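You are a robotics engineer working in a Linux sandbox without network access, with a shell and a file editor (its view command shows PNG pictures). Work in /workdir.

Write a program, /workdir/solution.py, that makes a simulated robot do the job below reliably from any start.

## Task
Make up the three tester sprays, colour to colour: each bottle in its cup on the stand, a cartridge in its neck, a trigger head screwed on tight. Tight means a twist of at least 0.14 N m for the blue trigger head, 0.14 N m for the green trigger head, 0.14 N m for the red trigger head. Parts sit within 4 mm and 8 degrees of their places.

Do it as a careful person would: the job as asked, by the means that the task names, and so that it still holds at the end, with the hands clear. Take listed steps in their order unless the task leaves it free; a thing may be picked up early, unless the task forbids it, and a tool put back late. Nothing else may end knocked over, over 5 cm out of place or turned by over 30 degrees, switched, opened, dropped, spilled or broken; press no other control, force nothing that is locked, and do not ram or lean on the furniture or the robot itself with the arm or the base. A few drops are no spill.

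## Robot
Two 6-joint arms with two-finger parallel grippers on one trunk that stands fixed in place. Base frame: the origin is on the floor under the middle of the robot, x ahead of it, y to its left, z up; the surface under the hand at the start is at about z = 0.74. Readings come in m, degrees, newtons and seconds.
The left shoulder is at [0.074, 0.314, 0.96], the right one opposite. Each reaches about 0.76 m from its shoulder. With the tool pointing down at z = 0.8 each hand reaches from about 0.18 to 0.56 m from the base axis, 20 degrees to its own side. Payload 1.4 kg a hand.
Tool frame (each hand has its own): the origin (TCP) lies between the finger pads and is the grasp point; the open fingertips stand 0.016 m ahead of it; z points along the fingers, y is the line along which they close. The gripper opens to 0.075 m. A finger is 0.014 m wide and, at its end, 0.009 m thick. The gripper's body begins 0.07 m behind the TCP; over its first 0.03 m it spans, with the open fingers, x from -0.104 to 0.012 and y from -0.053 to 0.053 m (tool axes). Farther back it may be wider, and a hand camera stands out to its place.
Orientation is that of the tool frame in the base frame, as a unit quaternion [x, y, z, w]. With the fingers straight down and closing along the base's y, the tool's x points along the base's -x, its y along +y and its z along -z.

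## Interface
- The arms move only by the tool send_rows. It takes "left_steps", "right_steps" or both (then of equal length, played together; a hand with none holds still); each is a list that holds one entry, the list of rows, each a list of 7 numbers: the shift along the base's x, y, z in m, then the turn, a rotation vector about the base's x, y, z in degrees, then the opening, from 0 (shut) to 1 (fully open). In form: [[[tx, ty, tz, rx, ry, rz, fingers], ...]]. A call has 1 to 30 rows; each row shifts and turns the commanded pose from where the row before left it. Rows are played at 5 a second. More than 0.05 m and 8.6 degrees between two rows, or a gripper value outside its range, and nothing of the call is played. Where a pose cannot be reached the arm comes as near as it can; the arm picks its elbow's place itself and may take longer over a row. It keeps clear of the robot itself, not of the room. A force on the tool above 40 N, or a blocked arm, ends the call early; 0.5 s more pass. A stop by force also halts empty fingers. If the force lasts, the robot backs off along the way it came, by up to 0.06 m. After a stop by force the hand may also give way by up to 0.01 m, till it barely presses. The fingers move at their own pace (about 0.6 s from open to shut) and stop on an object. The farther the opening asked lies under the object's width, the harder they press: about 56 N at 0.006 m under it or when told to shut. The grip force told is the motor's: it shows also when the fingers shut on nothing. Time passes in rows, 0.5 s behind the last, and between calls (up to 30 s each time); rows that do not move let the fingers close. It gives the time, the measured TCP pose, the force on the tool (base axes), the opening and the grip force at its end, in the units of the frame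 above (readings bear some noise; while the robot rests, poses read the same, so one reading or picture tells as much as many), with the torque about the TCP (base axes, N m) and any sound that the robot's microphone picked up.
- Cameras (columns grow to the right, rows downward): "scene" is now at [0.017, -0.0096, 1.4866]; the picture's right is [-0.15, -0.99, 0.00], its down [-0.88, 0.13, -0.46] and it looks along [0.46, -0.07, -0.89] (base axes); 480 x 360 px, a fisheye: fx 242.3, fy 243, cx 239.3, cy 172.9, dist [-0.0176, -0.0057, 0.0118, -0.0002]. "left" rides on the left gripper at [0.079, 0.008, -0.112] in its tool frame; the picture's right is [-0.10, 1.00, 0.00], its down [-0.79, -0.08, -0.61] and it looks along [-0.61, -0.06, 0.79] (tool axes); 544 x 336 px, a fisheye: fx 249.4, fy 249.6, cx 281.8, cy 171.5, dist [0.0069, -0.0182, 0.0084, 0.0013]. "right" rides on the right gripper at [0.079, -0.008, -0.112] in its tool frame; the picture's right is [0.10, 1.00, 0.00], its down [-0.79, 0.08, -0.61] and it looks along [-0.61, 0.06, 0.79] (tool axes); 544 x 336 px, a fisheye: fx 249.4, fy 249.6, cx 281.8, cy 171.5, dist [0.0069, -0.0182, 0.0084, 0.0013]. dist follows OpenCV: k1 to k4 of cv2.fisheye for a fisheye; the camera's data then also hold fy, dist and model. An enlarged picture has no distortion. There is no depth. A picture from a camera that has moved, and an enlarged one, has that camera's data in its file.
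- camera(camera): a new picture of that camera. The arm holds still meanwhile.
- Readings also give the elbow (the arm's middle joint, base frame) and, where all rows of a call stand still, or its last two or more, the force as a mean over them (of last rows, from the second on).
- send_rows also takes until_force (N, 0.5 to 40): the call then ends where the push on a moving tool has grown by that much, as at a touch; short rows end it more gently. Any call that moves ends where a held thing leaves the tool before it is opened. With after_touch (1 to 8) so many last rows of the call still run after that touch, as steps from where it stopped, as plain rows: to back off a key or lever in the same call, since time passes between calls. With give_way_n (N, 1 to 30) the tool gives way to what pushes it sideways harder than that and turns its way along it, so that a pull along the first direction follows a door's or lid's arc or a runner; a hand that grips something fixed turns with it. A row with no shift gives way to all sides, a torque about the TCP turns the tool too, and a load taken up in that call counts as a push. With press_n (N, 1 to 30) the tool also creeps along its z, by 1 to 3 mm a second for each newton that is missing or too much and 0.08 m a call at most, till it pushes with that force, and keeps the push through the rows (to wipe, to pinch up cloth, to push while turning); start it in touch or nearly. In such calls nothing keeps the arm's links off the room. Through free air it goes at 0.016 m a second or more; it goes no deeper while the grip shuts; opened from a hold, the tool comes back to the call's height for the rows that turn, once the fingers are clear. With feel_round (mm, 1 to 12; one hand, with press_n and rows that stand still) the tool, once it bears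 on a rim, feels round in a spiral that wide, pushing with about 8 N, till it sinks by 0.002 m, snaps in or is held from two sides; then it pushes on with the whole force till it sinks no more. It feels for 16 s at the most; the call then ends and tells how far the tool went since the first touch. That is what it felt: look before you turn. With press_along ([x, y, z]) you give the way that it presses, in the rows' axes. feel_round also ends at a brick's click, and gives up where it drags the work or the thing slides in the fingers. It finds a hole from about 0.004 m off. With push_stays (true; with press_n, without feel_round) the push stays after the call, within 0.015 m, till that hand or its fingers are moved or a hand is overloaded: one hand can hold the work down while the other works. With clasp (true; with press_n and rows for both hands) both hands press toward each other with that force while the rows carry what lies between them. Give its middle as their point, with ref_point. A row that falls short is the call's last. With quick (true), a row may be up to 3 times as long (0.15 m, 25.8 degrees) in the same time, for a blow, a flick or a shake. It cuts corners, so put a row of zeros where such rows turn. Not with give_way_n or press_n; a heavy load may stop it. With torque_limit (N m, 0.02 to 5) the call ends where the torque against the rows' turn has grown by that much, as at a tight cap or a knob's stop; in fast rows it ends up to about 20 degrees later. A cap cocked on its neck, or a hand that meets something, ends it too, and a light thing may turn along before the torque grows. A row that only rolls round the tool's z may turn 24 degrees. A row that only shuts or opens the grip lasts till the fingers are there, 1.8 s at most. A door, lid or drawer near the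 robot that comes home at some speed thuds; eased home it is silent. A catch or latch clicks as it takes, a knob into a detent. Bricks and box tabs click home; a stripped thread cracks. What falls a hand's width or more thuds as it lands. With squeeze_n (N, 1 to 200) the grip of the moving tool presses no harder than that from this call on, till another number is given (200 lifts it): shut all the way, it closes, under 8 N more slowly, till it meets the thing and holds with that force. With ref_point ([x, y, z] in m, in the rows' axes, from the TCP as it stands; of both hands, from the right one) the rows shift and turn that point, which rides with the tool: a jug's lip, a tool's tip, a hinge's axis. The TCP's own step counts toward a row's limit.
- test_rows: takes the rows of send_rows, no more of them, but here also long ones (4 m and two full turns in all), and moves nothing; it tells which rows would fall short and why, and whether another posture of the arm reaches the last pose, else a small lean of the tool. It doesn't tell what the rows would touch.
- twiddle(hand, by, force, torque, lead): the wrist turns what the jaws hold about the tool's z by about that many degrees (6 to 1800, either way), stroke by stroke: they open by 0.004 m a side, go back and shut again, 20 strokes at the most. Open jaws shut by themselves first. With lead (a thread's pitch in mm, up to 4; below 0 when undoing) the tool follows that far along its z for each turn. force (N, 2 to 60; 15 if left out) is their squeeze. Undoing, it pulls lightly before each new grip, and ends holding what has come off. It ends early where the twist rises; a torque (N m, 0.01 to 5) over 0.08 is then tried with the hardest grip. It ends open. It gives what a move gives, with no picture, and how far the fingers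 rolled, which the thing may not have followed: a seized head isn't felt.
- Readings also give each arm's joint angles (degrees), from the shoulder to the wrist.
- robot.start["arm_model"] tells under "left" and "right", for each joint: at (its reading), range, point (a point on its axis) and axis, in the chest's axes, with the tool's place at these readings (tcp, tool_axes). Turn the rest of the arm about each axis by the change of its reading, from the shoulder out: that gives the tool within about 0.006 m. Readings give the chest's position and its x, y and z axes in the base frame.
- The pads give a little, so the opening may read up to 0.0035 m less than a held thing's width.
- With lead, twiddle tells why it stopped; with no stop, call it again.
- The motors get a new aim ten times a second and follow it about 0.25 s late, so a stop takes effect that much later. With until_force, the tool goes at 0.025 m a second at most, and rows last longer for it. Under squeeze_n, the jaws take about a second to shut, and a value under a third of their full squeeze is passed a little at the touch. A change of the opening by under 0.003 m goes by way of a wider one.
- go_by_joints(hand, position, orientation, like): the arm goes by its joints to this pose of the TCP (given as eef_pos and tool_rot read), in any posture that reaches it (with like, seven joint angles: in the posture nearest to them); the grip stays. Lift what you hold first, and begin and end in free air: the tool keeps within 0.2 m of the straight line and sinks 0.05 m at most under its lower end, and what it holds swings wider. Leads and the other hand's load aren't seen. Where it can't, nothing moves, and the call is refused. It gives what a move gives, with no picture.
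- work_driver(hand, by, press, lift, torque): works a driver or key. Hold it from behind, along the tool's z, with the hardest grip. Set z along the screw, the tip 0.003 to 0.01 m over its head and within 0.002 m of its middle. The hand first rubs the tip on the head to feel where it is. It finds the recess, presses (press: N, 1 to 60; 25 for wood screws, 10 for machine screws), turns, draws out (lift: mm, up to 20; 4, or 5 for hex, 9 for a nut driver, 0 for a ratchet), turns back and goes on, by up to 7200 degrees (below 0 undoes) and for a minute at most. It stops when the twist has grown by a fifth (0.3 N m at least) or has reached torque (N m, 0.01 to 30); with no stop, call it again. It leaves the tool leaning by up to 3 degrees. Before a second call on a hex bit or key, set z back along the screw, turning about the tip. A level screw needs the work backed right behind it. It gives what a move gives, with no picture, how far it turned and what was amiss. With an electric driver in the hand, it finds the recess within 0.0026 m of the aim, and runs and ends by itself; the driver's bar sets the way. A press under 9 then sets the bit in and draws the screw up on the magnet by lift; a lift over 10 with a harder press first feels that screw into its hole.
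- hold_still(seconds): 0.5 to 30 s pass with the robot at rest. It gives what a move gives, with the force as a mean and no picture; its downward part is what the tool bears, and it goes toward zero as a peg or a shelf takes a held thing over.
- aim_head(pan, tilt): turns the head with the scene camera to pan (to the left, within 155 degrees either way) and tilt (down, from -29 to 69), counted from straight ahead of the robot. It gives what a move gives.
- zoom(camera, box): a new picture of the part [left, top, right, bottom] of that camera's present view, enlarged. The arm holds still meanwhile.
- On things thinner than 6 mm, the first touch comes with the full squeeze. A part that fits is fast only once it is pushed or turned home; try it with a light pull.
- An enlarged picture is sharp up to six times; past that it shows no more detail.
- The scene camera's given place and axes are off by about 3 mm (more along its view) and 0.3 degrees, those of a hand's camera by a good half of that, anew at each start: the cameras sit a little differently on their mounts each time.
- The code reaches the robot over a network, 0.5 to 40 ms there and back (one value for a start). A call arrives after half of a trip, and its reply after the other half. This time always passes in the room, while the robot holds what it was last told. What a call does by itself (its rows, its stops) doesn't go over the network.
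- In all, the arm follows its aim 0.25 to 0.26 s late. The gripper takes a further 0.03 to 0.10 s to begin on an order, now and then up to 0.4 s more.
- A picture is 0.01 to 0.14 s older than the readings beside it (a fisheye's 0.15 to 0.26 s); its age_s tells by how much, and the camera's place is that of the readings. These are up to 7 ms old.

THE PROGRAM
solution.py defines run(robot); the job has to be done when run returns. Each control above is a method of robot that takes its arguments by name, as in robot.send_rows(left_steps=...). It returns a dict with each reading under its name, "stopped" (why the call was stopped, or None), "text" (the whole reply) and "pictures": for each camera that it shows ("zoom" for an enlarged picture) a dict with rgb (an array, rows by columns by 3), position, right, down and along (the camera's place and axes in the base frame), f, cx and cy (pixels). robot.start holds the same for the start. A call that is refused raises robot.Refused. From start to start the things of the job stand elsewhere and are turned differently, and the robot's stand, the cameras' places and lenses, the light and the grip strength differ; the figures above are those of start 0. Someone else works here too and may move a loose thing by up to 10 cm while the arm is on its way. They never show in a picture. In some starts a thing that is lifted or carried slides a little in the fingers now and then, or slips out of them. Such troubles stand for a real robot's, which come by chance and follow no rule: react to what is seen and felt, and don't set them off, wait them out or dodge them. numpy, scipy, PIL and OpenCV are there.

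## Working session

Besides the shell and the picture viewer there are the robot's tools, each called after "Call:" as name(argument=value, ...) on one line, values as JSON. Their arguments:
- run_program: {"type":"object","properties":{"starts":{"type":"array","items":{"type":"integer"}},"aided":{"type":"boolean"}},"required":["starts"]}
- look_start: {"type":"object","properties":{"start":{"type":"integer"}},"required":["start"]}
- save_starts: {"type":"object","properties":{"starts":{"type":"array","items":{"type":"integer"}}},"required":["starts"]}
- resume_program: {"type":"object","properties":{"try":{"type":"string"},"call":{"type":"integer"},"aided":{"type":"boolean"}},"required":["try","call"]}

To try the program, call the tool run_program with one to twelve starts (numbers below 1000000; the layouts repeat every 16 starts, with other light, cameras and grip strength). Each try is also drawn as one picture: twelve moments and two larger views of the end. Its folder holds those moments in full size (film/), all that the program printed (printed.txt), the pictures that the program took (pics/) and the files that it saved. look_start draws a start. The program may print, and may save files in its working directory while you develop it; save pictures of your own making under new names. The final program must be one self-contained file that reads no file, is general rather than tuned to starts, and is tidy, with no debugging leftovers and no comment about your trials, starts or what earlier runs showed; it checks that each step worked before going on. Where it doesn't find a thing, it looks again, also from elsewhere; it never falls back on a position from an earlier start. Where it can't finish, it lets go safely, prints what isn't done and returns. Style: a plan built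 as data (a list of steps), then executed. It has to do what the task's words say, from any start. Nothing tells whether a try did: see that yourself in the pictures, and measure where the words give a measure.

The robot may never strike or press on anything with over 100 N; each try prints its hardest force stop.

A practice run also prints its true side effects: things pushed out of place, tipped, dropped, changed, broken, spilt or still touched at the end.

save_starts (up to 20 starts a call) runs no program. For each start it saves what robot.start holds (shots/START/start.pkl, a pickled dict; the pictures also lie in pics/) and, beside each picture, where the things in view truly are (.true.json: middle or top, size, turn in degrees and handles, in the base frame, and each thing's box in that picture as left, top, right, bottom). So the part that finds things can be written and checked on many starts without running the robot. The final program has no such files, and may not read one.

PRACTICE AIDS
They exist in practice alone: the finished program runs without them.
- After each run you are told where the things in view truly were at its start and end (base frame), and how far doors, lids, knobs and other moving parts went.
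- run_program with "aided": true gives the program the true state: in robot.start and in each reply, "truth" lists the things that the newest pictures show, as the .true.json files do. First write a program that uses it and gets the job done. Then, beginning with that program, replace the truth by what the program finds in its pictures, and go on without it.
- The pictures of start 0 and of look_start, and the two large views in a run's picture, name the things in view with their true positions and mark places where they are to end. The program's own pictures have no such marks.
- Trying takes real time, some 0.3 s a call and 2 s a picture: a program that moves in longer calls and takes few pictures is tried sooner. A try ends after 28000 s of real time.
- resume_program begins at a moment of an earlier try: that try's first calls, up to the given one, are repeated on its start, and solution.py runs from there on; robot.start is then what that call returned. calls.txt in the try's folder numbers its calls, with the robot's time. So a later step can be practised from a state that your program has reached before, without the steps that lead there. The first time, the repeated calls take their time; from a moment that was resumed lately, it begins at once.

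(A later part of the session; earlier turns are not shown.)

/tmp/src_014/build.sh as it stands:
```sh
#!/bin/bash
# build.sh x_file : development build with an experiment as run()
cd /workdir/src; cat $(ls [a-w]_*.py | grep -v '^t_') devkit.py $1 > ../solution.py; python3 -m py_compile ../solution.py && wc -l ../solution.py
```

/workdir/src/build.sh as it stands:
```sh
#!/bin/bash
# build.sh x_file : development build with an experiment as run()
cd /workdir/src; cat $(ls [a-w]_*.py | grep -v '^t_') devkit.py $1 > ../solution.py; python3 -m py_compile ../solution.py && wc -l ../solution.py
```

View /tmp/a.png

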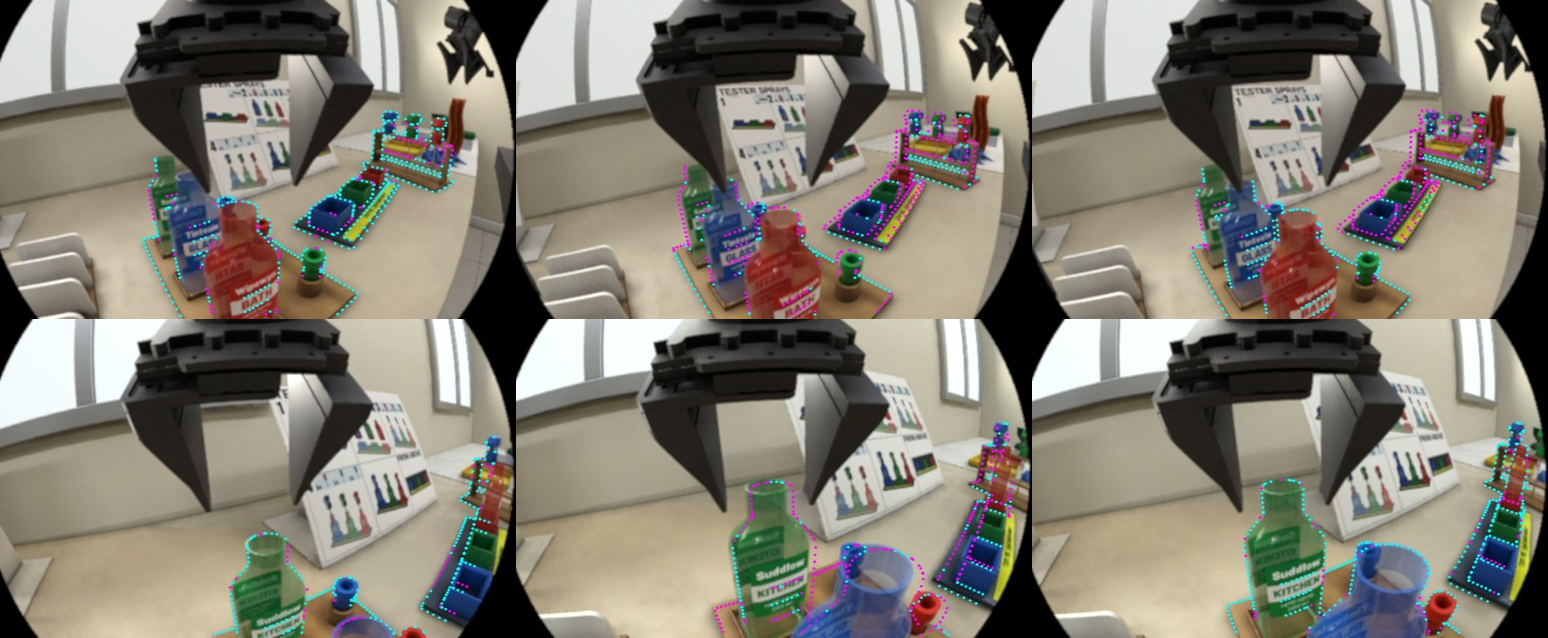

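```bash
cd /workdir/src; wc -l *.py build.sh; cat a_geom.py b_shapes.py
```

```text
   131 a_geom.py
   142 b_shapes.py
    86 c_belief.py
   277 d_vision.py
   103 devkit.py
   256 e_arm.py
     4 ed.py
   149 f_cell.py
   374 g_job.py
     4 lib.py
   150 mock.py
    19 t_dead.py
    14 t_dead2.py
    13 t_find.py
    17 t_head.py
    19 t_label.py
    17 t_lag.py
    18 t_lag2.py
    19 t_lag3.py
    24 t_lag4.py
    10 t_lag5.py
     6 t_mock.py
     6 t_park.py
    32 t_play.py
    11 t_play2.py
    12 t_replay.py
    21 t_roll.py
    14 t_roll2.py
    16 x_1.py
    27 x_2.py
    26 x_3.py
    76 x_4.py
    25 x_5.py
    22 x_6.py
     3 build.sh
  2143 total
"""Makes up three tester sprays: bottles into cups, cartridges into necks, trigger heads screwed on.

Known shapes are fitted to the edges in the pictures. One Gaussian belief holds the errors of all
things, cameras and arms together, so every look also calibrates the arm that takes it.
"""
import itertools
from collections import namedtuple

import cv2
import numpy as np
from scipy.linalg import block_diag
from scipy.optimize import nnls
from scipy.spatial import ConvexHull
from scipy.spatial.transform import Rotation

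MM = 0.001
DEG = np.pi / 180
UP = np.array([0.0, 0.0, 1.0])
COUNTER = 0.74
COLOURS = ('blue', 'green', 'red')


class Trouble(Exception):
    """A step did not work as it should."""


# ---------------------------------------------------------------- poses

def unit(v):
    return v / np.maximum(np.linalg.norm(v, axis=-1, keepdims=True), 1e-12)


def rot(vector):
    return Rotation.from_rotvec(vector).as_matrix()


def rot_z(degrees):
    return rot(UP * degrees * DEG)


def rotvec(matrix):
    return Rotation.from_matrix(matrix).as_rotvec()


def wrap(degrees, period=360.0):
    return (degrees + period / 2) % period - period / 2


def bearing(vector):
    return np.arctan2(vector[1], vector[0]) / DEG


def mm(x=0.0, y=0.0, z=0.0):
    return np.array([x, y, z], float) * MM


def spread(shift, turn):
    """Six standard deviations, from mm and degrees (one number for all axes, or three)."""
    return np.r_[np.ones(3) * shift * MM, np.ones(3) * turn * DEG]


def lever(arm):
    """Turns a small motion (shift, turn) of one point into that of the point `arm` farther on."""
    matrix = np.eye(6)
    matrix[:3, 3:] = np.cross(np.eye(3), arm).T
    return matrix


class Pose:
    """A rigid placement: rotation matrix R and position p."""

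    def __init__(self, R=None, p=(0, 0, 0)):
        self.R = np.eye(3) if R is None else np.array(R, float)
        self.p = np.array(p, float)

    def __matmul__(self, other):
        return Pose(self.R @ other.R, self.R @ other.p + self.p)

    def inv(self):
        return Pose(self.R.T, -self.R.T @ self.p)

    def apply(self, points):
        return np.asarray(points, float) @ self.R.T + self.p

    def moved(self, step):
        """Shifted by step[:3] and turned about its own origin by step[3:], in the outer axes."""
        step = np.asarray(step, float)
        return Pose(rot(step[3:]) @ self.R if len(step) > 3 else self.R, self.p + step[:3])

    def raised(self, millimetres):
        return self.moved(mm(z=millimetres))

    def minus(self, other):
        return np.r_[self.p - other.p, rotvec(self.R @ other.R.T)]

    def turned(self, degrees, about):
        """Turned about the vertical through the point `about`."""
        return Pose(rot_z(degrees) @ self.R, rot_z(degrees) @ (self.p - about) + about)

    def line_to(self, goal, stride, turn=7.0):
        """Tool poses on the straight way to `goal`, `stride` mm and `turn` degrees apart at most, facing forward."""
        swing = goal.heading - self.heading
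        step = goal.turned(-swing, goal.p).minus(self)
        angle = np.hypot(swing, np.linalg.norm(step[3:]) / DEG)
        count = int(max(np.linalg.norm(step[:3]) / MM / stride, angle / turn)) + 1
        shares = np.arange(1, count + 1) / count
        return [self.moved(step * share).moved(np.r_[0, 0, 0, 0, 0, swing * share * DEG]) for share in shares]

    @property
    def heading(self):
        """Of a tool: the way that it faces, across the line along which its fingers close."""
        return bearing(np.cross(self.R[:, 1], UP))

    @property
    def yaw(self):
        return bearing([self.R[0, 0] + self.R[1, 1], self.R[1, 0] - self.R[0, 1]])

    @property
    def lean(self):
        return np.arccos(np.clip(self.R[2, 2], -1, 1)) / DEG


def upright(p, yaw=0.0):
    return Pose(rot_z(yaw), p)


def tool_axes(heading, tilt):
    """Fingers leaning `tilt` degrees from straight down toward `heading`, closing level."""
    return rot_z(heading) @ rot([0, (180 - tilt) * DEG, 0])


# ---------------------------------------------------------------- shapes, in mm

RGB = {
    'counter': (180, 170, 150), 'wood': (140, 105, 65), 'plate': (55, 60, 70), 'yellow': (190, 190, 30),
    'red': (165, 35, 30), 'green': (30, 105, 45), 'blue': (35, 70, 150), 'white': (190, 188, 182),
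    'clear red': (165, 65, 65), 'clear green': (65, 120, 70), 'clear blue': (70, 90, 160), 'robot': (40, 40, 40),
}
SHEEN = {'red': 110, 'green': 90, 'blue': 110}

CUP_RIM = 31.7
BOTTLE_TOP = 136.0
FLANGE = 41.5
CARTRIDGE_TOP = 53.0
COLLAR_TOP = 29.4
HEAD_TOP = 67.0
TUBE = 98.0
THREAD_TOP = 126.5
THREAD_PITCH = 3.0
THREAD_TURN = 540.0

SLOTS = {  # kind of part: the fixture that it stands on, and its three places there
    'cup': ('stand', [(x, 5.9, 9) for x in (-118, 0, 118)]),
    'bottle': ('board', [(-38, y, 8) for y in (-90, 0, 90)]),
    'cartridge': ('board', [(50, y, 8) for y in (-90, 0, 90)]),
    'head': ('rack', [(0, y, 112) for y in (-90, 0, 90)]),
}


class Solid:
    """A convex solid of one colour. Only traced solids are fitted; the others merely hide things."""

    def __init__(self, corners, colour, traced=True):
        self.corners = np.asarray(corners, float) * MM
        self.colour, self.traced, self.clear = colour, traced, colour.startswith('clear')
        hull = ConvexHull(self.corners)
        _, first, face = np.unique(hull.equations.round(6) + 0.0, axis=0, return_index=True, return_inverse=True)
        self.planes, face = hull.equations[first], face.ravel()
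        self.edges = np.array([
            (*np.delete(hull.simplices[a], k), face[a], face[b])
            for a in range(len(face)) for k, b in enumerate(hull.neighbors[a]) if a < b and face[a] != face[b]])
        self.centre = (self.corners.min(0) + self.corners.max(0)) / 2
        self.radius = np.linalg.norm(self.corners - self.centre, axis=1).max()

    def outline(self, eye):
        """Edges between faces that look toward the eye and faces that look away."""
        front = self.planes[:, :3] @ eye + self.planes[:, 3] > 0
        return self.edges[front[self.edges[:, 2]] != front[self.edges[:, 3]], :2]

    def distance(self, points):
        return (points @ self.planes[:, :3].T + self.planes[:, 3]).max(-1)

    def depth(self, eye, rays):
        """Distance along each unit ray to the solid, inf where it misses."""
        depth = np.full(len(rays), np.inf)
        to_centre = self.centre - eye
        near = to_centre @ to_centre - np.maximum(rays @ to_centre, 0) ** 2 < self.radius ** 2
        if near.any():
            slope = rays[near] @ self.planes[:, :3].T
            t = -(self.planes[:, :3] @ eye + self.planes[:, 3]) / np.where(np.abs(slope) < 1e-12, 1e-12, slope)
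            enter = np.where(slope < 0, t, -np.inf).max(1)
            leave = np.where(slope >= 0, t, np.inf).min(1)
            depth[near] = np.where((enter < leave) & (enter > 0), enter, np.inf)
        return depth


def box(x, y, z, at=(0, 0)):
    """Corners of a box; each of x, y, z is a range or a half width."""
    x, y, z = (side if isinstance(side, tuple) else (-side, side) for side in (x, y, z))
    return [(at[0] + a, at[1] + b, c) for a in x for b in y for c in z]


def ring(radius, z, at=(0, 0), flats=(0, 0)):
    """Corners of a circle, drawn out to a rounded rectangle by `flats`."""
    angles = (np.arange(28) + 0.5) * 2 * np.pi / 28
    way = np.c_[np.cos(angles), np.sin(angles)]
    return [(*point, z) for point in at + radius * way + np.sign(way) * flats]


def drum(radius, low, high, at=(0, 0)):
    return ring(radius, low, at) + ring(radius, high, at)


def slab(profile, half_width, bevel):
    """Corners of an (x, z) profile drawn out along y, with bevelled edges."""
    profile = np.array(profile, float)
    normal = unit(np.roll(profile, -1, 0) - profile)[:, ::-1] * [1, -1]
    normal *= np.sign(np.sum(normal * (profile.mean(0) - profile)))
    before = np.roll(normal, 1, 0)
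    inner = profile + bevel * (normal + before) / (1 + np.sum(normal * before, 1))[:, None]
    layers = [(inner - bevel * normal, half_width - bevel), (inner - bevel * before, half_width - bevel),
              (inner, half_width)]
    return [(x, y, z) for outline, half in layers for x, z in outline for y in (-half, half)]


def fixture_shape(name):
    if name == 'stand':
        return [Solid(box(160, 55, (0, 9)), 'plate'), Solid(box(150, (-51.1, -31.4), (9, 9.2)), 'yellow')]
    if name == 'board':
        holders = [drum(15, 8, 32, slot[:2]) for slot in SLOTS['cartridge'][1]]
        frames = [box(35, 27, (8, 17), slot[:2]) for slot in SLOTS['bottle'][1]]
        return [Solid(corners, 'wood') for corners in [box(85, 135, (0, 8))] + holders + frames]
    shelves = [box(21.9, 135.6, (top - 5.9, top)) for top in (48.5, 112)]
    posts = [box(21.9, 4, (8, 112), (0, y)) for y in (-131.6, 131.6)]
    return [Solid(corners, 'wood') for corners in [box(60, 140, (0, 7.7))] + shelves + posts]


def part_shape(kind, colour):
    if kind == 'cup':
        wall = [(0, 0), (0, CUP_RIM), (2.4, CUP_RIM), (4.65, CUP_RIM - 7), (4.65, 0)]
        ends = [[(s * (33.3 - d), y, z) for d, z in wall for y in (-25.7, 25.7)] for s in (-1, 1)]
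        sides = [[(x, s * (25.7 - d), z) for d, z in wall for x in (-33.3, 33.3)] for s in (-1, 1)]
        return [Solid(corners, colour) for corners in ends + sides]
    if kind == 'bottle':
        belly = ring(11, 0, flats=(15.9, 8.2)) + ring(11, 95.6, flats=(15.9, 8.2)) + ring(14.5, 115.8)
        curve = [(side * x, y) for x, y in ((21.2, 17.5), (16, 19.0), (7, 19.5)) for side in (-1, 1)]
        labels = [Solid([(x, side * y, z) for x, y in curve for z in heights], paint) for side in (-1, 1)
                  for heights, paint in (((39, 57.5), colour), ((57.5, 74.3), 'white'), ((74.3, 90), colour))]
        return [Solid(corners, 'clear ' + colour) for corners in (belly, drum(13.2, 115.8, BOTTLE_TOP))] + labels
    if kind == 'cartridge':
        return [Solid(drum(12.3, FLANGE, CARTRIDGE_TOP), colour), Solid(drum(9.5, 0, FLANGE), colour)]
    collar = drum(17.2, 0, COLLAR_TOP) + drum(18, 1, COLLAR_TOP - 1)
    body = [(-24.2, 48.6), (-24.2, 53.7), (-9.4, HEAD_TOP), (36, HEAD_TOP), (36, 49.3), (11.9, 40.6), (-19.5, 40.6)]
    trigger = [(x, y, z) for x, z in ((24, 42), (33, 42), (39, 15), (36, 15)) for y in (-5, 5)]
    white = [drum(9, COLLAR_TOP, 40.6), box((36, 47), 7, (49, 63)), trigger, drum(2, -TUBE, 0)]
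    return [Solid(collar, colour), Solid(slab(body, 11.8, 1.6), colour)] + [Solid(c, 'white', False) for c in white]


def hand_shape(gap):
    """What the gripper hides in a picture, in its tool frame."""
    finger = [(9, -2, 19), (-9, -2, 19), (0, 9, 19), (15, -2, -72), (15, 34, -72), (-85, -2, -72), (-85, 34, -72)]
    fingers = [[(x, side * (gap / 2 + y), z) for x, y, z in finger] for side in (-1, 1)]
    return [Solid(corners, 'robot', False) for corners in fingers + [box((-106, 22), 75, (-200, -66))]]


def hand_balls(gap):
    """Balls (x, y, z, radius) that cover fingers, gripper and camera, in the tool frame and in m."""
    finger = [(0, 4, 9, 7), (-4, 7, -8, 11), (-10, 10, -26, 17), (-20, 14, -50, 24), (-55, 14, -55, 22)]
    balls = [(x, side * (gap / 2 + y), z, r) for x, y, z, r in finger for side in (-1, 1)]
    balls += [(x, y, -88, 25) for x in (-10, -45, -85) for y in (-38, 0, 38)]
    return np.array(balls + [(-44, 0, -135, 50), (30, 0, -122, 12), (52, 0, -118, 12), (82, 0, -116, 22)]) * MM
```

```bash
cd /workdir/src; cat c_belief.py d_vision.py
```

```text
# ---------------------------------------------------------------- what is believed about places

class Body:
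    """Solids that move together. `local` is their pose on the `anchor` that they ride on, if any."""

    def __init__(self, name, solids=(), local=None, anchor=None):
        self.name, self.solids, self.local, self.anchor = name, solids, local or Pose(), anchor
        self.slots = None

    @property
    def pose(self):
        return self.local if self.anchor is None else self.anchor.pose @ self.local

    def rides_on(self, other):
        return self is other or (self.anchor is not None and self.anchor.rides_on(other))

    def twist(self):
        """The body's motion, taken at the base origin, for a unit of each of its own errors."""
        axes = np.eye(3) if self.anchor is None else self.anchor.pose.R
        return lever(-self.pose.p) @ block_diag(axes, axes)

    @property
    def state(self):
        return self.local

    @state.setter
    def state(self, state):
        self.local = state

    def nudge(self, step):
        self.local = self.local.moved(step)


class Belief:
    """One Gaussian over the errors of all bodies."""

    def __init__(self):
        self.bodies, self.cov = [], np.zeros((0, 0))

    def add(self, body, deviations):
        body.slots = np.arange(len(self.cov), len(self.cov) + len(deviations))
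        self.bodies.append(body)
        self.cov = block_diag(self.cov, np.diag(np.square(deviations)))
        return body

    def twist(self, body):
        twist = np.zeros((6, len(self.cov)))
        while body is not None:
            twist[:, body.slots] = body.twist()
            body = body.anchor
        return twist

    def doubt(self, body, other, point):
        """How errors move `body` against `other` at `point`, and the covariance of that motion."""
        twist = lever(point) @ (self.twist(body) - self.twist(other))
        return twist, twist @ self.cov @ twist.T

    def nudge(self, step):
        for body in self.bodies:
            body.nudge(step[body.slots])

    def fade(self, slots, keep, deviations):
        """Keeps only the share `keep` of what is known about these errors."""
        self.cov[slots] *= np.reshape(keep, (-1, 1))
        self.cov[:, slots] *= keep
        self.cov[slots, slots] += (1 - np.square(keep)) * np.square(deviations)

    def loosen(self, body, deviations, pivot=None):
        """The body may have moved by so much, turning about `pivot` (in its anchor's frame)."""
        matrix = lever(np.zeros(3) if pivot is None else body.local.p - pivot)
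        self.cov[np.ix_(body.slots, body.slots)] += matrix @ np.diag(np.square(deviations)) @ matrix.T

    def put(self, body, anchor, local, deviations, pivot=None):
        body.anchor, body.local = anchor, local
        self.fade(body.slots, 0.0, 0.0)
        self.loosen(body, deviations, pivot)

    def save(self):
        return self.cov.copy(), [(body.anchor, body.state) for body in self.bodies]

    def restore(self, saved):
        self.cov = saved[0].copy()
        for body, (anchor, state) in zip(self.bodies, saved[1]):
            body.anchor, body.state = anchor, state


# ---------------------------------------------------------------- fitting shapes to pictures

PIXEL_CENTRE = -0.35
LENS_RIM = 1.05
BLOOM = 0.9
FAINTEST_EDGE = 8.0
EDGE_REDUNDANCY = 8.0


def camera_pose(picture):
    axes = np.c_[picture['right'], picture['down'], picture['along']]
    return Pose(Rotation.from_matrix(axes).as_matrix(), picture['position'])


class View:
    """One picture. `eye` is a Body whose pose is the camera's (x right, y down, z along)."""

    def __init__(self, picture, eye, white=None):
        self.eye = eye
        self.f = np.array([picture['f'], picture.get('fy', picture['f'])])
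        self.centre = np.array([picture['cx'], picture['cy']]) + PIXEL_CENTRE
        self.dist = picture.get('dist')
        rgb = picture['rgb'].astype(np.float32)
        self.size = np.array(rgb.shape[1::-1])
        self.white = self.counter_colour(rgb) if white is None else white
        self.rgb = rgb * (np.float32(RGB['counter']) / self.white)
        self.blurs = {}

    @staticmethod
    def counter_colour(rgb):
        """The colour of counter and wall, which fill most of any whole picture."""
        pixels = rgb[::4, ::4].reshape(-1, 3)
        pixels = pixels[pixels.min(1) >= 0.55 * pixels.max(1)]
        light = pixels.sum(1)
        return np.maximum(np.median(pixels[light >= 0.7 * np.percentile(light, 75)], axis=0), 1)

    def pixels_of(self, seen):
        """Pixels of points given in the camera's frame."""
        r = np.maximum(np.hypot(seen[..., 0], seen[..., 1]), 1e-9)
        angle = np.arctan2(r, seen[..., 2])
        if self.dist is None:
            radius = np.tan(np.minimum(angle, 1.5))
        else:
            a2, k = np.minimum(angle, 1.4) ** 2, self.dist
            radius = angle * (1 + a2 * (k[0] + a2 * (k[1] + a2 * (k[2] + a2 * k[3]))))
        return self.centre + self.f * seen[..., :2] * (radius / r)[..., None]

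    def project(self, points):
        return self.pixels_of(self.eye.pose.inv().apply(points))

    def inside(self, uv, margin=3):
        ok = np.all((uv > margin) & (uv < self.size - 1 - margin), axis=-1)
        if self.dist is not None:
            ok &= np.linalg.norm((uv - self.centre) / self.f, axis=-1) < LENS_RIM
        return ok

    def sample(self, uv, sigma):
        if sigma not in self.blurs:
            self.blurs[sigma] = cv2.GaussianBlur(self.rgb, (0, 0), sigma)
        flat = uv.reshape(-1, uv.shape[-2], 2).astype(np.float32)
        colours = cv2.remap(self.blurs[sigma], flat[..., 0], flat[..., 1], cv2.INTER_LINEAR,
                            borderMode=cv2.BORDER_REPLICATE)
        return colours.reshape(*uv.shape[:-1], 3)

    def likeness(self, points, colour):
        """How much the picture has this colour (0 to 1) where it shows each point."""
        def tint(rgb):
            change = np.log((np.asarray(rgb) + 12.0) / (np.array(RGB['counter']) + 12.0))
            return change - 0.7 * change.mean(-1, keepdims=True)

        uv = self.project(points)
        seen, wanted = tint(self.sample(uv, 0.6)), tint(RGB[colour])
        hue = np.clip((unit(seen) @ unit(wanted) - 0.8) / 0.13, 0, 1)
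        return hue * np.clip(2 * (seen @ wanted) / (wanted @ wanted) - 0.3, 0, 1) * self.inside(uv)


def cast(bodies, eye, rays):
    """For each ray: the depths of the first opaque and the first clear solid, and the colour of the nearer one."""
    depths, colours = np.full((2, len(rays)), np.inf), np.full((2, len(rays)), 'counter', object)
    for body in bodies:
        pose = body.pose
        local_eye, local_rays = pose.inv().apply(eye), rays @ pose.R
        for solid in body.solids:
            depth, layer = solid.depth(local_eye, local_rays), int(solid.clear)
            colours[layer, depth < depths[layer]] = solid.colour
            depths[layer] = np.minimum(depths[layer], depth)
    return *depths, np.where(depths[1] < depths[0], colours[1], colours[0])


class Trace:
    """Points along the visible outlines of bodies in one view, with the colour step expected at each."""

    def __init__(self, view, bodies, scene, spacing=5.0):
        self.view, self.bodies = view, bodies
        eye = view.eye.pose.p
        solids = [(index, solid) for index, body in enumerate(bodies) for solid in body.solids if solid.traced]
        marks = [self.outline_points(solid, bodies[index].pose, spacing) for index, solid in solids]
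        source = np.repeat(np.arange(len(solids)), [len(mark) for mark in marks])
        marks = np.concatenate(marks)
        shown = view.inside(view.project(marks[:, 1]))
        source, (local, point, along, out) = source[shown], marks[shown].transpose(1, 0, 2)
        colour = np.array([solid.colour for _, solid in solids], object)[source]
        clear = np.array([solid.clear for _, solid in solids])[source]
        distance = np.linalg.norm(point - eye, axis=1)
        nudge = out * np.clip(2.0 * distance / view.f[0], 0.4 * MM, 2 * MM)[:, None]
        depth_in, veil_in, seen_in = cast(scene, eye, unit(point - 0.5 * nudge - eye))
        depth_out, veil_out, seen_out = cast(scene, eye, unit(point + nudge - eye))
        near = distance - 4 * MM
        keep = (np.minimum(depth_out, veil_out) > near) & (seen_out != colour) & (seen_out != 'robot')
        keep &= np.where(clear, (depth_in > near) & (veil_out >= depth_out), seen_in == colour)
        self.owner = np.array([index for index, _ in solids])[source][keep]
        self.source = source[keep]  # DEV
        self.local, self.noise = local[keep], np.hypot(0.35, 0.25 * MM * view.f[0] / distance[keep])
        step = [np.subtract(RGB[a], RGB[b]) + SHEEN.get(a, 0) * np.array([[0], [0.5], [1]])
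                for a, b in zip(colour[keep], seen_out[keep])]
        self.step = unit(np.reshape(step, (-1, 3, 3)))
        point, along, out = point[keep], along[keep], out[keep]
        uv = view.project(point)
        self.normal = unit(view.project(point + along * 1e-4) - uv)[:, ::-1] * [1, -1]
        self.normal *= np.sign(np.sum(self.normal * (view.project(point + out * 1e-4) - uv), 1))[:, None]
        self.found, self.target = np.zeros(len(uv), bool), np.zeros(len(uv))

    def outline_points(self, solid, pose, spacing):
        """For each point: its place on the body and in the room, the way along the outline and out of it."""
        eye = pose.inv().apply(self.view.eye.pose.p)
        a, b = solid.corners[solid.outline(eye).T]
        gap = max(1.2 * MM, spacing * np.linalg.norm(solid.centre - eye) / self.view.f[0])
        length = np.linalg.norm(np.cross(b - a, unit(a - eye)), axis=1)
        marks = np.arange(gap / 2, length.sum(), gap)
        edge = np.minimum(np.searchsorted(np.cumsum(length), marks), len(length) - 1)
        share = (np.cumsum(length)[edge] - marks) / length[edge]
        local = a[edge] + (b - a)[edge] * share[:, None]
        along = unit(b - a)[edge]
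        out = unit(np.cross(along, local - eye))
        out *= np.sign(np.sum(out * (local - solid.corners.mean(0)), 1))[:, None]
        return np.stack([local, pose.apply(local), along @ pose.R.T, out @ pose.R.T], 1)

    def points(self):
        points = np.zeros_like(self.local)
        for index, body in enumerate(self.bodies):
            points[self.owner == index] = body.pose.apply(self.local[self.owner == index])
        return points

    def strength(self, uv, sigma):
        """How clearly the expected colour step shows at pixels uv[point, k]."""
        across = self.normal[:, None] * sigma
        change = self.view.sample(uv - across, sigma) - self.view.sample(uv + across, sigma)
        size = np.linalg.norm(change, axis=-1)
        likeness = (change @ self.step.transpose(0, 2, 1)).max(-1) / (size + 1e-6)
        return size * np.clip(2 * likeness - 0.4, 0, 1) * self.view.inside(uv, 2)

    def scores(self, steps, pivot, sigma):
        """How well the points would meet edges after each trial step (shift, and turn about `pivot`)."""
        points, to_camera, scores = self.points() - pivot, self.view.eye.pose.inv(), []
        for chunk in np.array_split(steps, 1 + len(steps) * len(points) // 200000):
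            moved = (points @ rot(chunk[:, 3:]).transpose(0, 2, 1)).transpose(1, 0, 2) + pivot + chunk[:, :3]
            strength = self.strength(self.view.pixels_of(to_camera.apply(moved)), sigma)
            scores.append(np.mean(strength / (strength + 25), 0))
        return np.concatenate(scores)

    def match(self, reach):
        """Finds the nearest good edge across each point, within `reach` pixels."""
        offsets = np.arange(-np.ceil(reach) - 1, np.ceil(reach) + 1.1, 0.5)
        uv = self.view.project(self.points())
        strength = self.strength(uv[:, None] + self.normal[:, None] * offsets[:, None], 0.8)
        left, middle, right = strength[:, :-2], strength[:, 1:-1], strength[:, 2:]
        merit = np.sqrt(middle) * np.exp(-(offsets[1:-1] / reach) ** 2)
        merit[(middle < left) | (middle < right) | (middle < FAINTEST_EDGE)] = 0
        rows, best = np.arange(len(uv)), merit.argmax(1)
        left, middle, right = left[rows, best], middle[rows, best], right[rows, best]
        self.found = merit[rows, best] > 0
        offset = self.found * (offsets[1:-1][best] + (left - right) / np.minimum(left - 2 * middle + right, -1e-6) / 4)
        sides = uv[:, None] + self.normal[:, None] * (offset[:, None] + [-2, 2])[..., None]
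        inner, outer = self.view.sample(sides, 0.8).sum(-1).T
        self.target = np.sum(uv * self.normal, 1) + offset - BLOOM * (inner - outer) / (inner + outer + 1)

    def linearise(self):
        """Each point's miss in pixels, and how it changes with its body's motion at the base origin."""
        points = self.points()
        across = np.sum(self.view.project(points + 1e-5 * np.eye(4)[:, None, 1:]) * self.normal, -1)
        slope = ((across[1:] - across[0]) / 1e-5).T
        return self.target - across[0], np.c_[slope, np.cross(points, slope)]

    def hits(self, bodies):
        """For each outline point of these bodies, whether it lies on an edge."""
        chosen = np.array([body in bodies for body in self.bodies])[self.owner]
        return (self.found & (np.abs(self.linearise()[0]) < 0.5 + 2 * self.noise))[chosen]


def agreement(traces, *bodies):
    """The share of the bodies' outlines that lies on edges; 0 where too little of them shows."""
    hits = np.concatenate([trace.hits(bodies) for trace in traces] + [[]])
    return hits.mean() if len(hits) >= 12 else 0.0


def search(belief, views, bodies, scene):
    """Coarsely aligns bodies that move together, by trying out poses that the belief allows."""
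    traces = [trace for trace in (Trace(view, bodies, scene, 9.0) for view in views) if len(trace.local) >= 6]
    step = np.zeros(len(belief.cov))
    if not traces:
        return step
    pivot = traces[0].points().mean(0)
    twist, cov = belief.doubt(bodies[0], traces[0].view.eye, pivot)
    slope = traces[0].linearise()[1] @ lever(-pivot)
    pixels = np.sqrt(np.mean(np.sum(slope @ cov * slope, 1)))
    if pixels < 2:
        return step
    root = np.linalg.cholesky(cov + 1e-14 * np.eye(6))
    random = np.random.default_rng(0)
    best, width = np.zeros((1, 6)), 1.3
    for count in (int(np.clip(30 * pixels ** 2, 600, 6000)), 1200, 800, 500):
        draws = np.r_[best, best[random.integers(len(best), size=count)] + width * random.normal(size=(count, 6))]
        sigma = float(np.clip(np.round(pixels * width / 4), 1, 4))
        scores = np.average([trace.scores(draws @ root.T, pivot, sigma) for trace in traces], 0,
                            [len(trace.local) for trace in traces])
        best = draws[np.argsort(0.002 * np.sum(draws ** 2, 1) - scores)[:max(3, count // 150)]]
        width /= 2.5
    step = belief.cov @ twist.T @ np.linalg.solve(root.T, best[0])
    belief.nudge(step)
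    return step


def fit(belief, views, bodies, scene, searches, reaches=(6, 4, 3, 2)):
    """Updates the belief till the outlines of `bodies` agree with the pictures, after coarse (views, bodies) searches."""
    moved = sum(search(belief, *task, scene) for task in searches) + np.zeros(len(belief.cov))
    for reach in reaches:
        traces = [trace for trace in (Trace(view, bodies, scene) for view in views) if len(trace.local)]
        for trace in traces:
            trace.match(reach * (trace.view.f[0] / 250) ** 0.5)
        for tolerance in (2 * reach, reach, reach / 2):
            twists = np.array([belief.twist(body) for body in bodies])
            normal, pull = np.zeros_like(belief.cov), np.zeros(len(belief.cov))
            for trace in traces:
                miss, slope = trace.linearise()
                jacobian = np.einsum('nk,nkj->nj', slope, (twists - belief.twist(trace.view.eye))[trace.owner])
                weight = trace.found / (1 + (miss / trace.noise / max(1.5, tolerance)) ** 2) ** 2
                weight /= trace.noise ** 2 * EDGE_REDUNDANCY
                normal += jacobian.T @ (jacobian * weight[:, None])
                pull += jacobian.T @ (miss * weight)
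            gain = np.eye(len(pull)) + belief.cov @ normal
            step = np.linalg.solve(gain, belief.cov @ pull - moved)
            belief.nudge(step)
            moved += step
    cov = np.linalg.solve(gain, belief.cov)
    belief.cov = (cov + cov.T) / 2
    return traces


def find_fixture(view, name):
    """The likeliest poses of a fixture anywhere on the counter, by its colours and those of its parts."""
    cell, yaws = 0.008, np.arange(-180, 180, 6)
    grid = np.stack(np.meshgrid(np.arange(0.1, 0.9, cell), np.arange(-0.8, 0.8, cell), COUNTER, indexing='ij'), -1)[:, :, 0]

    def support(points, colour):
        total = np.zeros((len(yaws), *grid.shape[:2]), np.float32)
        for point in points:
            seen = view.likeness(grid + UP * point[2], colour).astype(np.float32)
            for layer, (x, y, _) in zip(total, rot(np.outer(yaws * DEG, UP)) @ point / cell):
                layer += cv2.warpAffine(seen, np.float32([[1, 0, -y], [0, 1, -x]]), seen.shape[::-1])
        return np.log(total / len(points) + 0.25)

    scores = sum(support(solid.centre + (solid.corners[1::2] - solid.centre) * [0.8, 0.8, 1], solid.colour)
                 for solid in fixture_shape(name)[:2] if len(solid.corners) == 8)
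    for kind, (fixture, slots) in SLOTS.items():
        if fixture == name:
            shapes = [part_shape(kind, colour) for colour in COLOURS]
            table = [[support([mm(*slot) + solid.centre for solid in shape[:2]], shape[0].colour) for shape in shapes]
                     for slot in slots]
            scores += np.max([sum(row[k] for row, k in zip(table, order)) for order in itertools.permutations(range(3))], 0)
    poses = []
    for _ in range(3):
        k, i, j = np.unravel_index(scores.argmax(), scores.shape)
        poses.append(upright(grid[i, j], yaws[k]))
        scores[np.abs(wrap(yaws - yaws[k])) < 40, max(i - 4, 0):i + 5, max(j - 4, 0):j + 5] = -np.inf
    return poses
```

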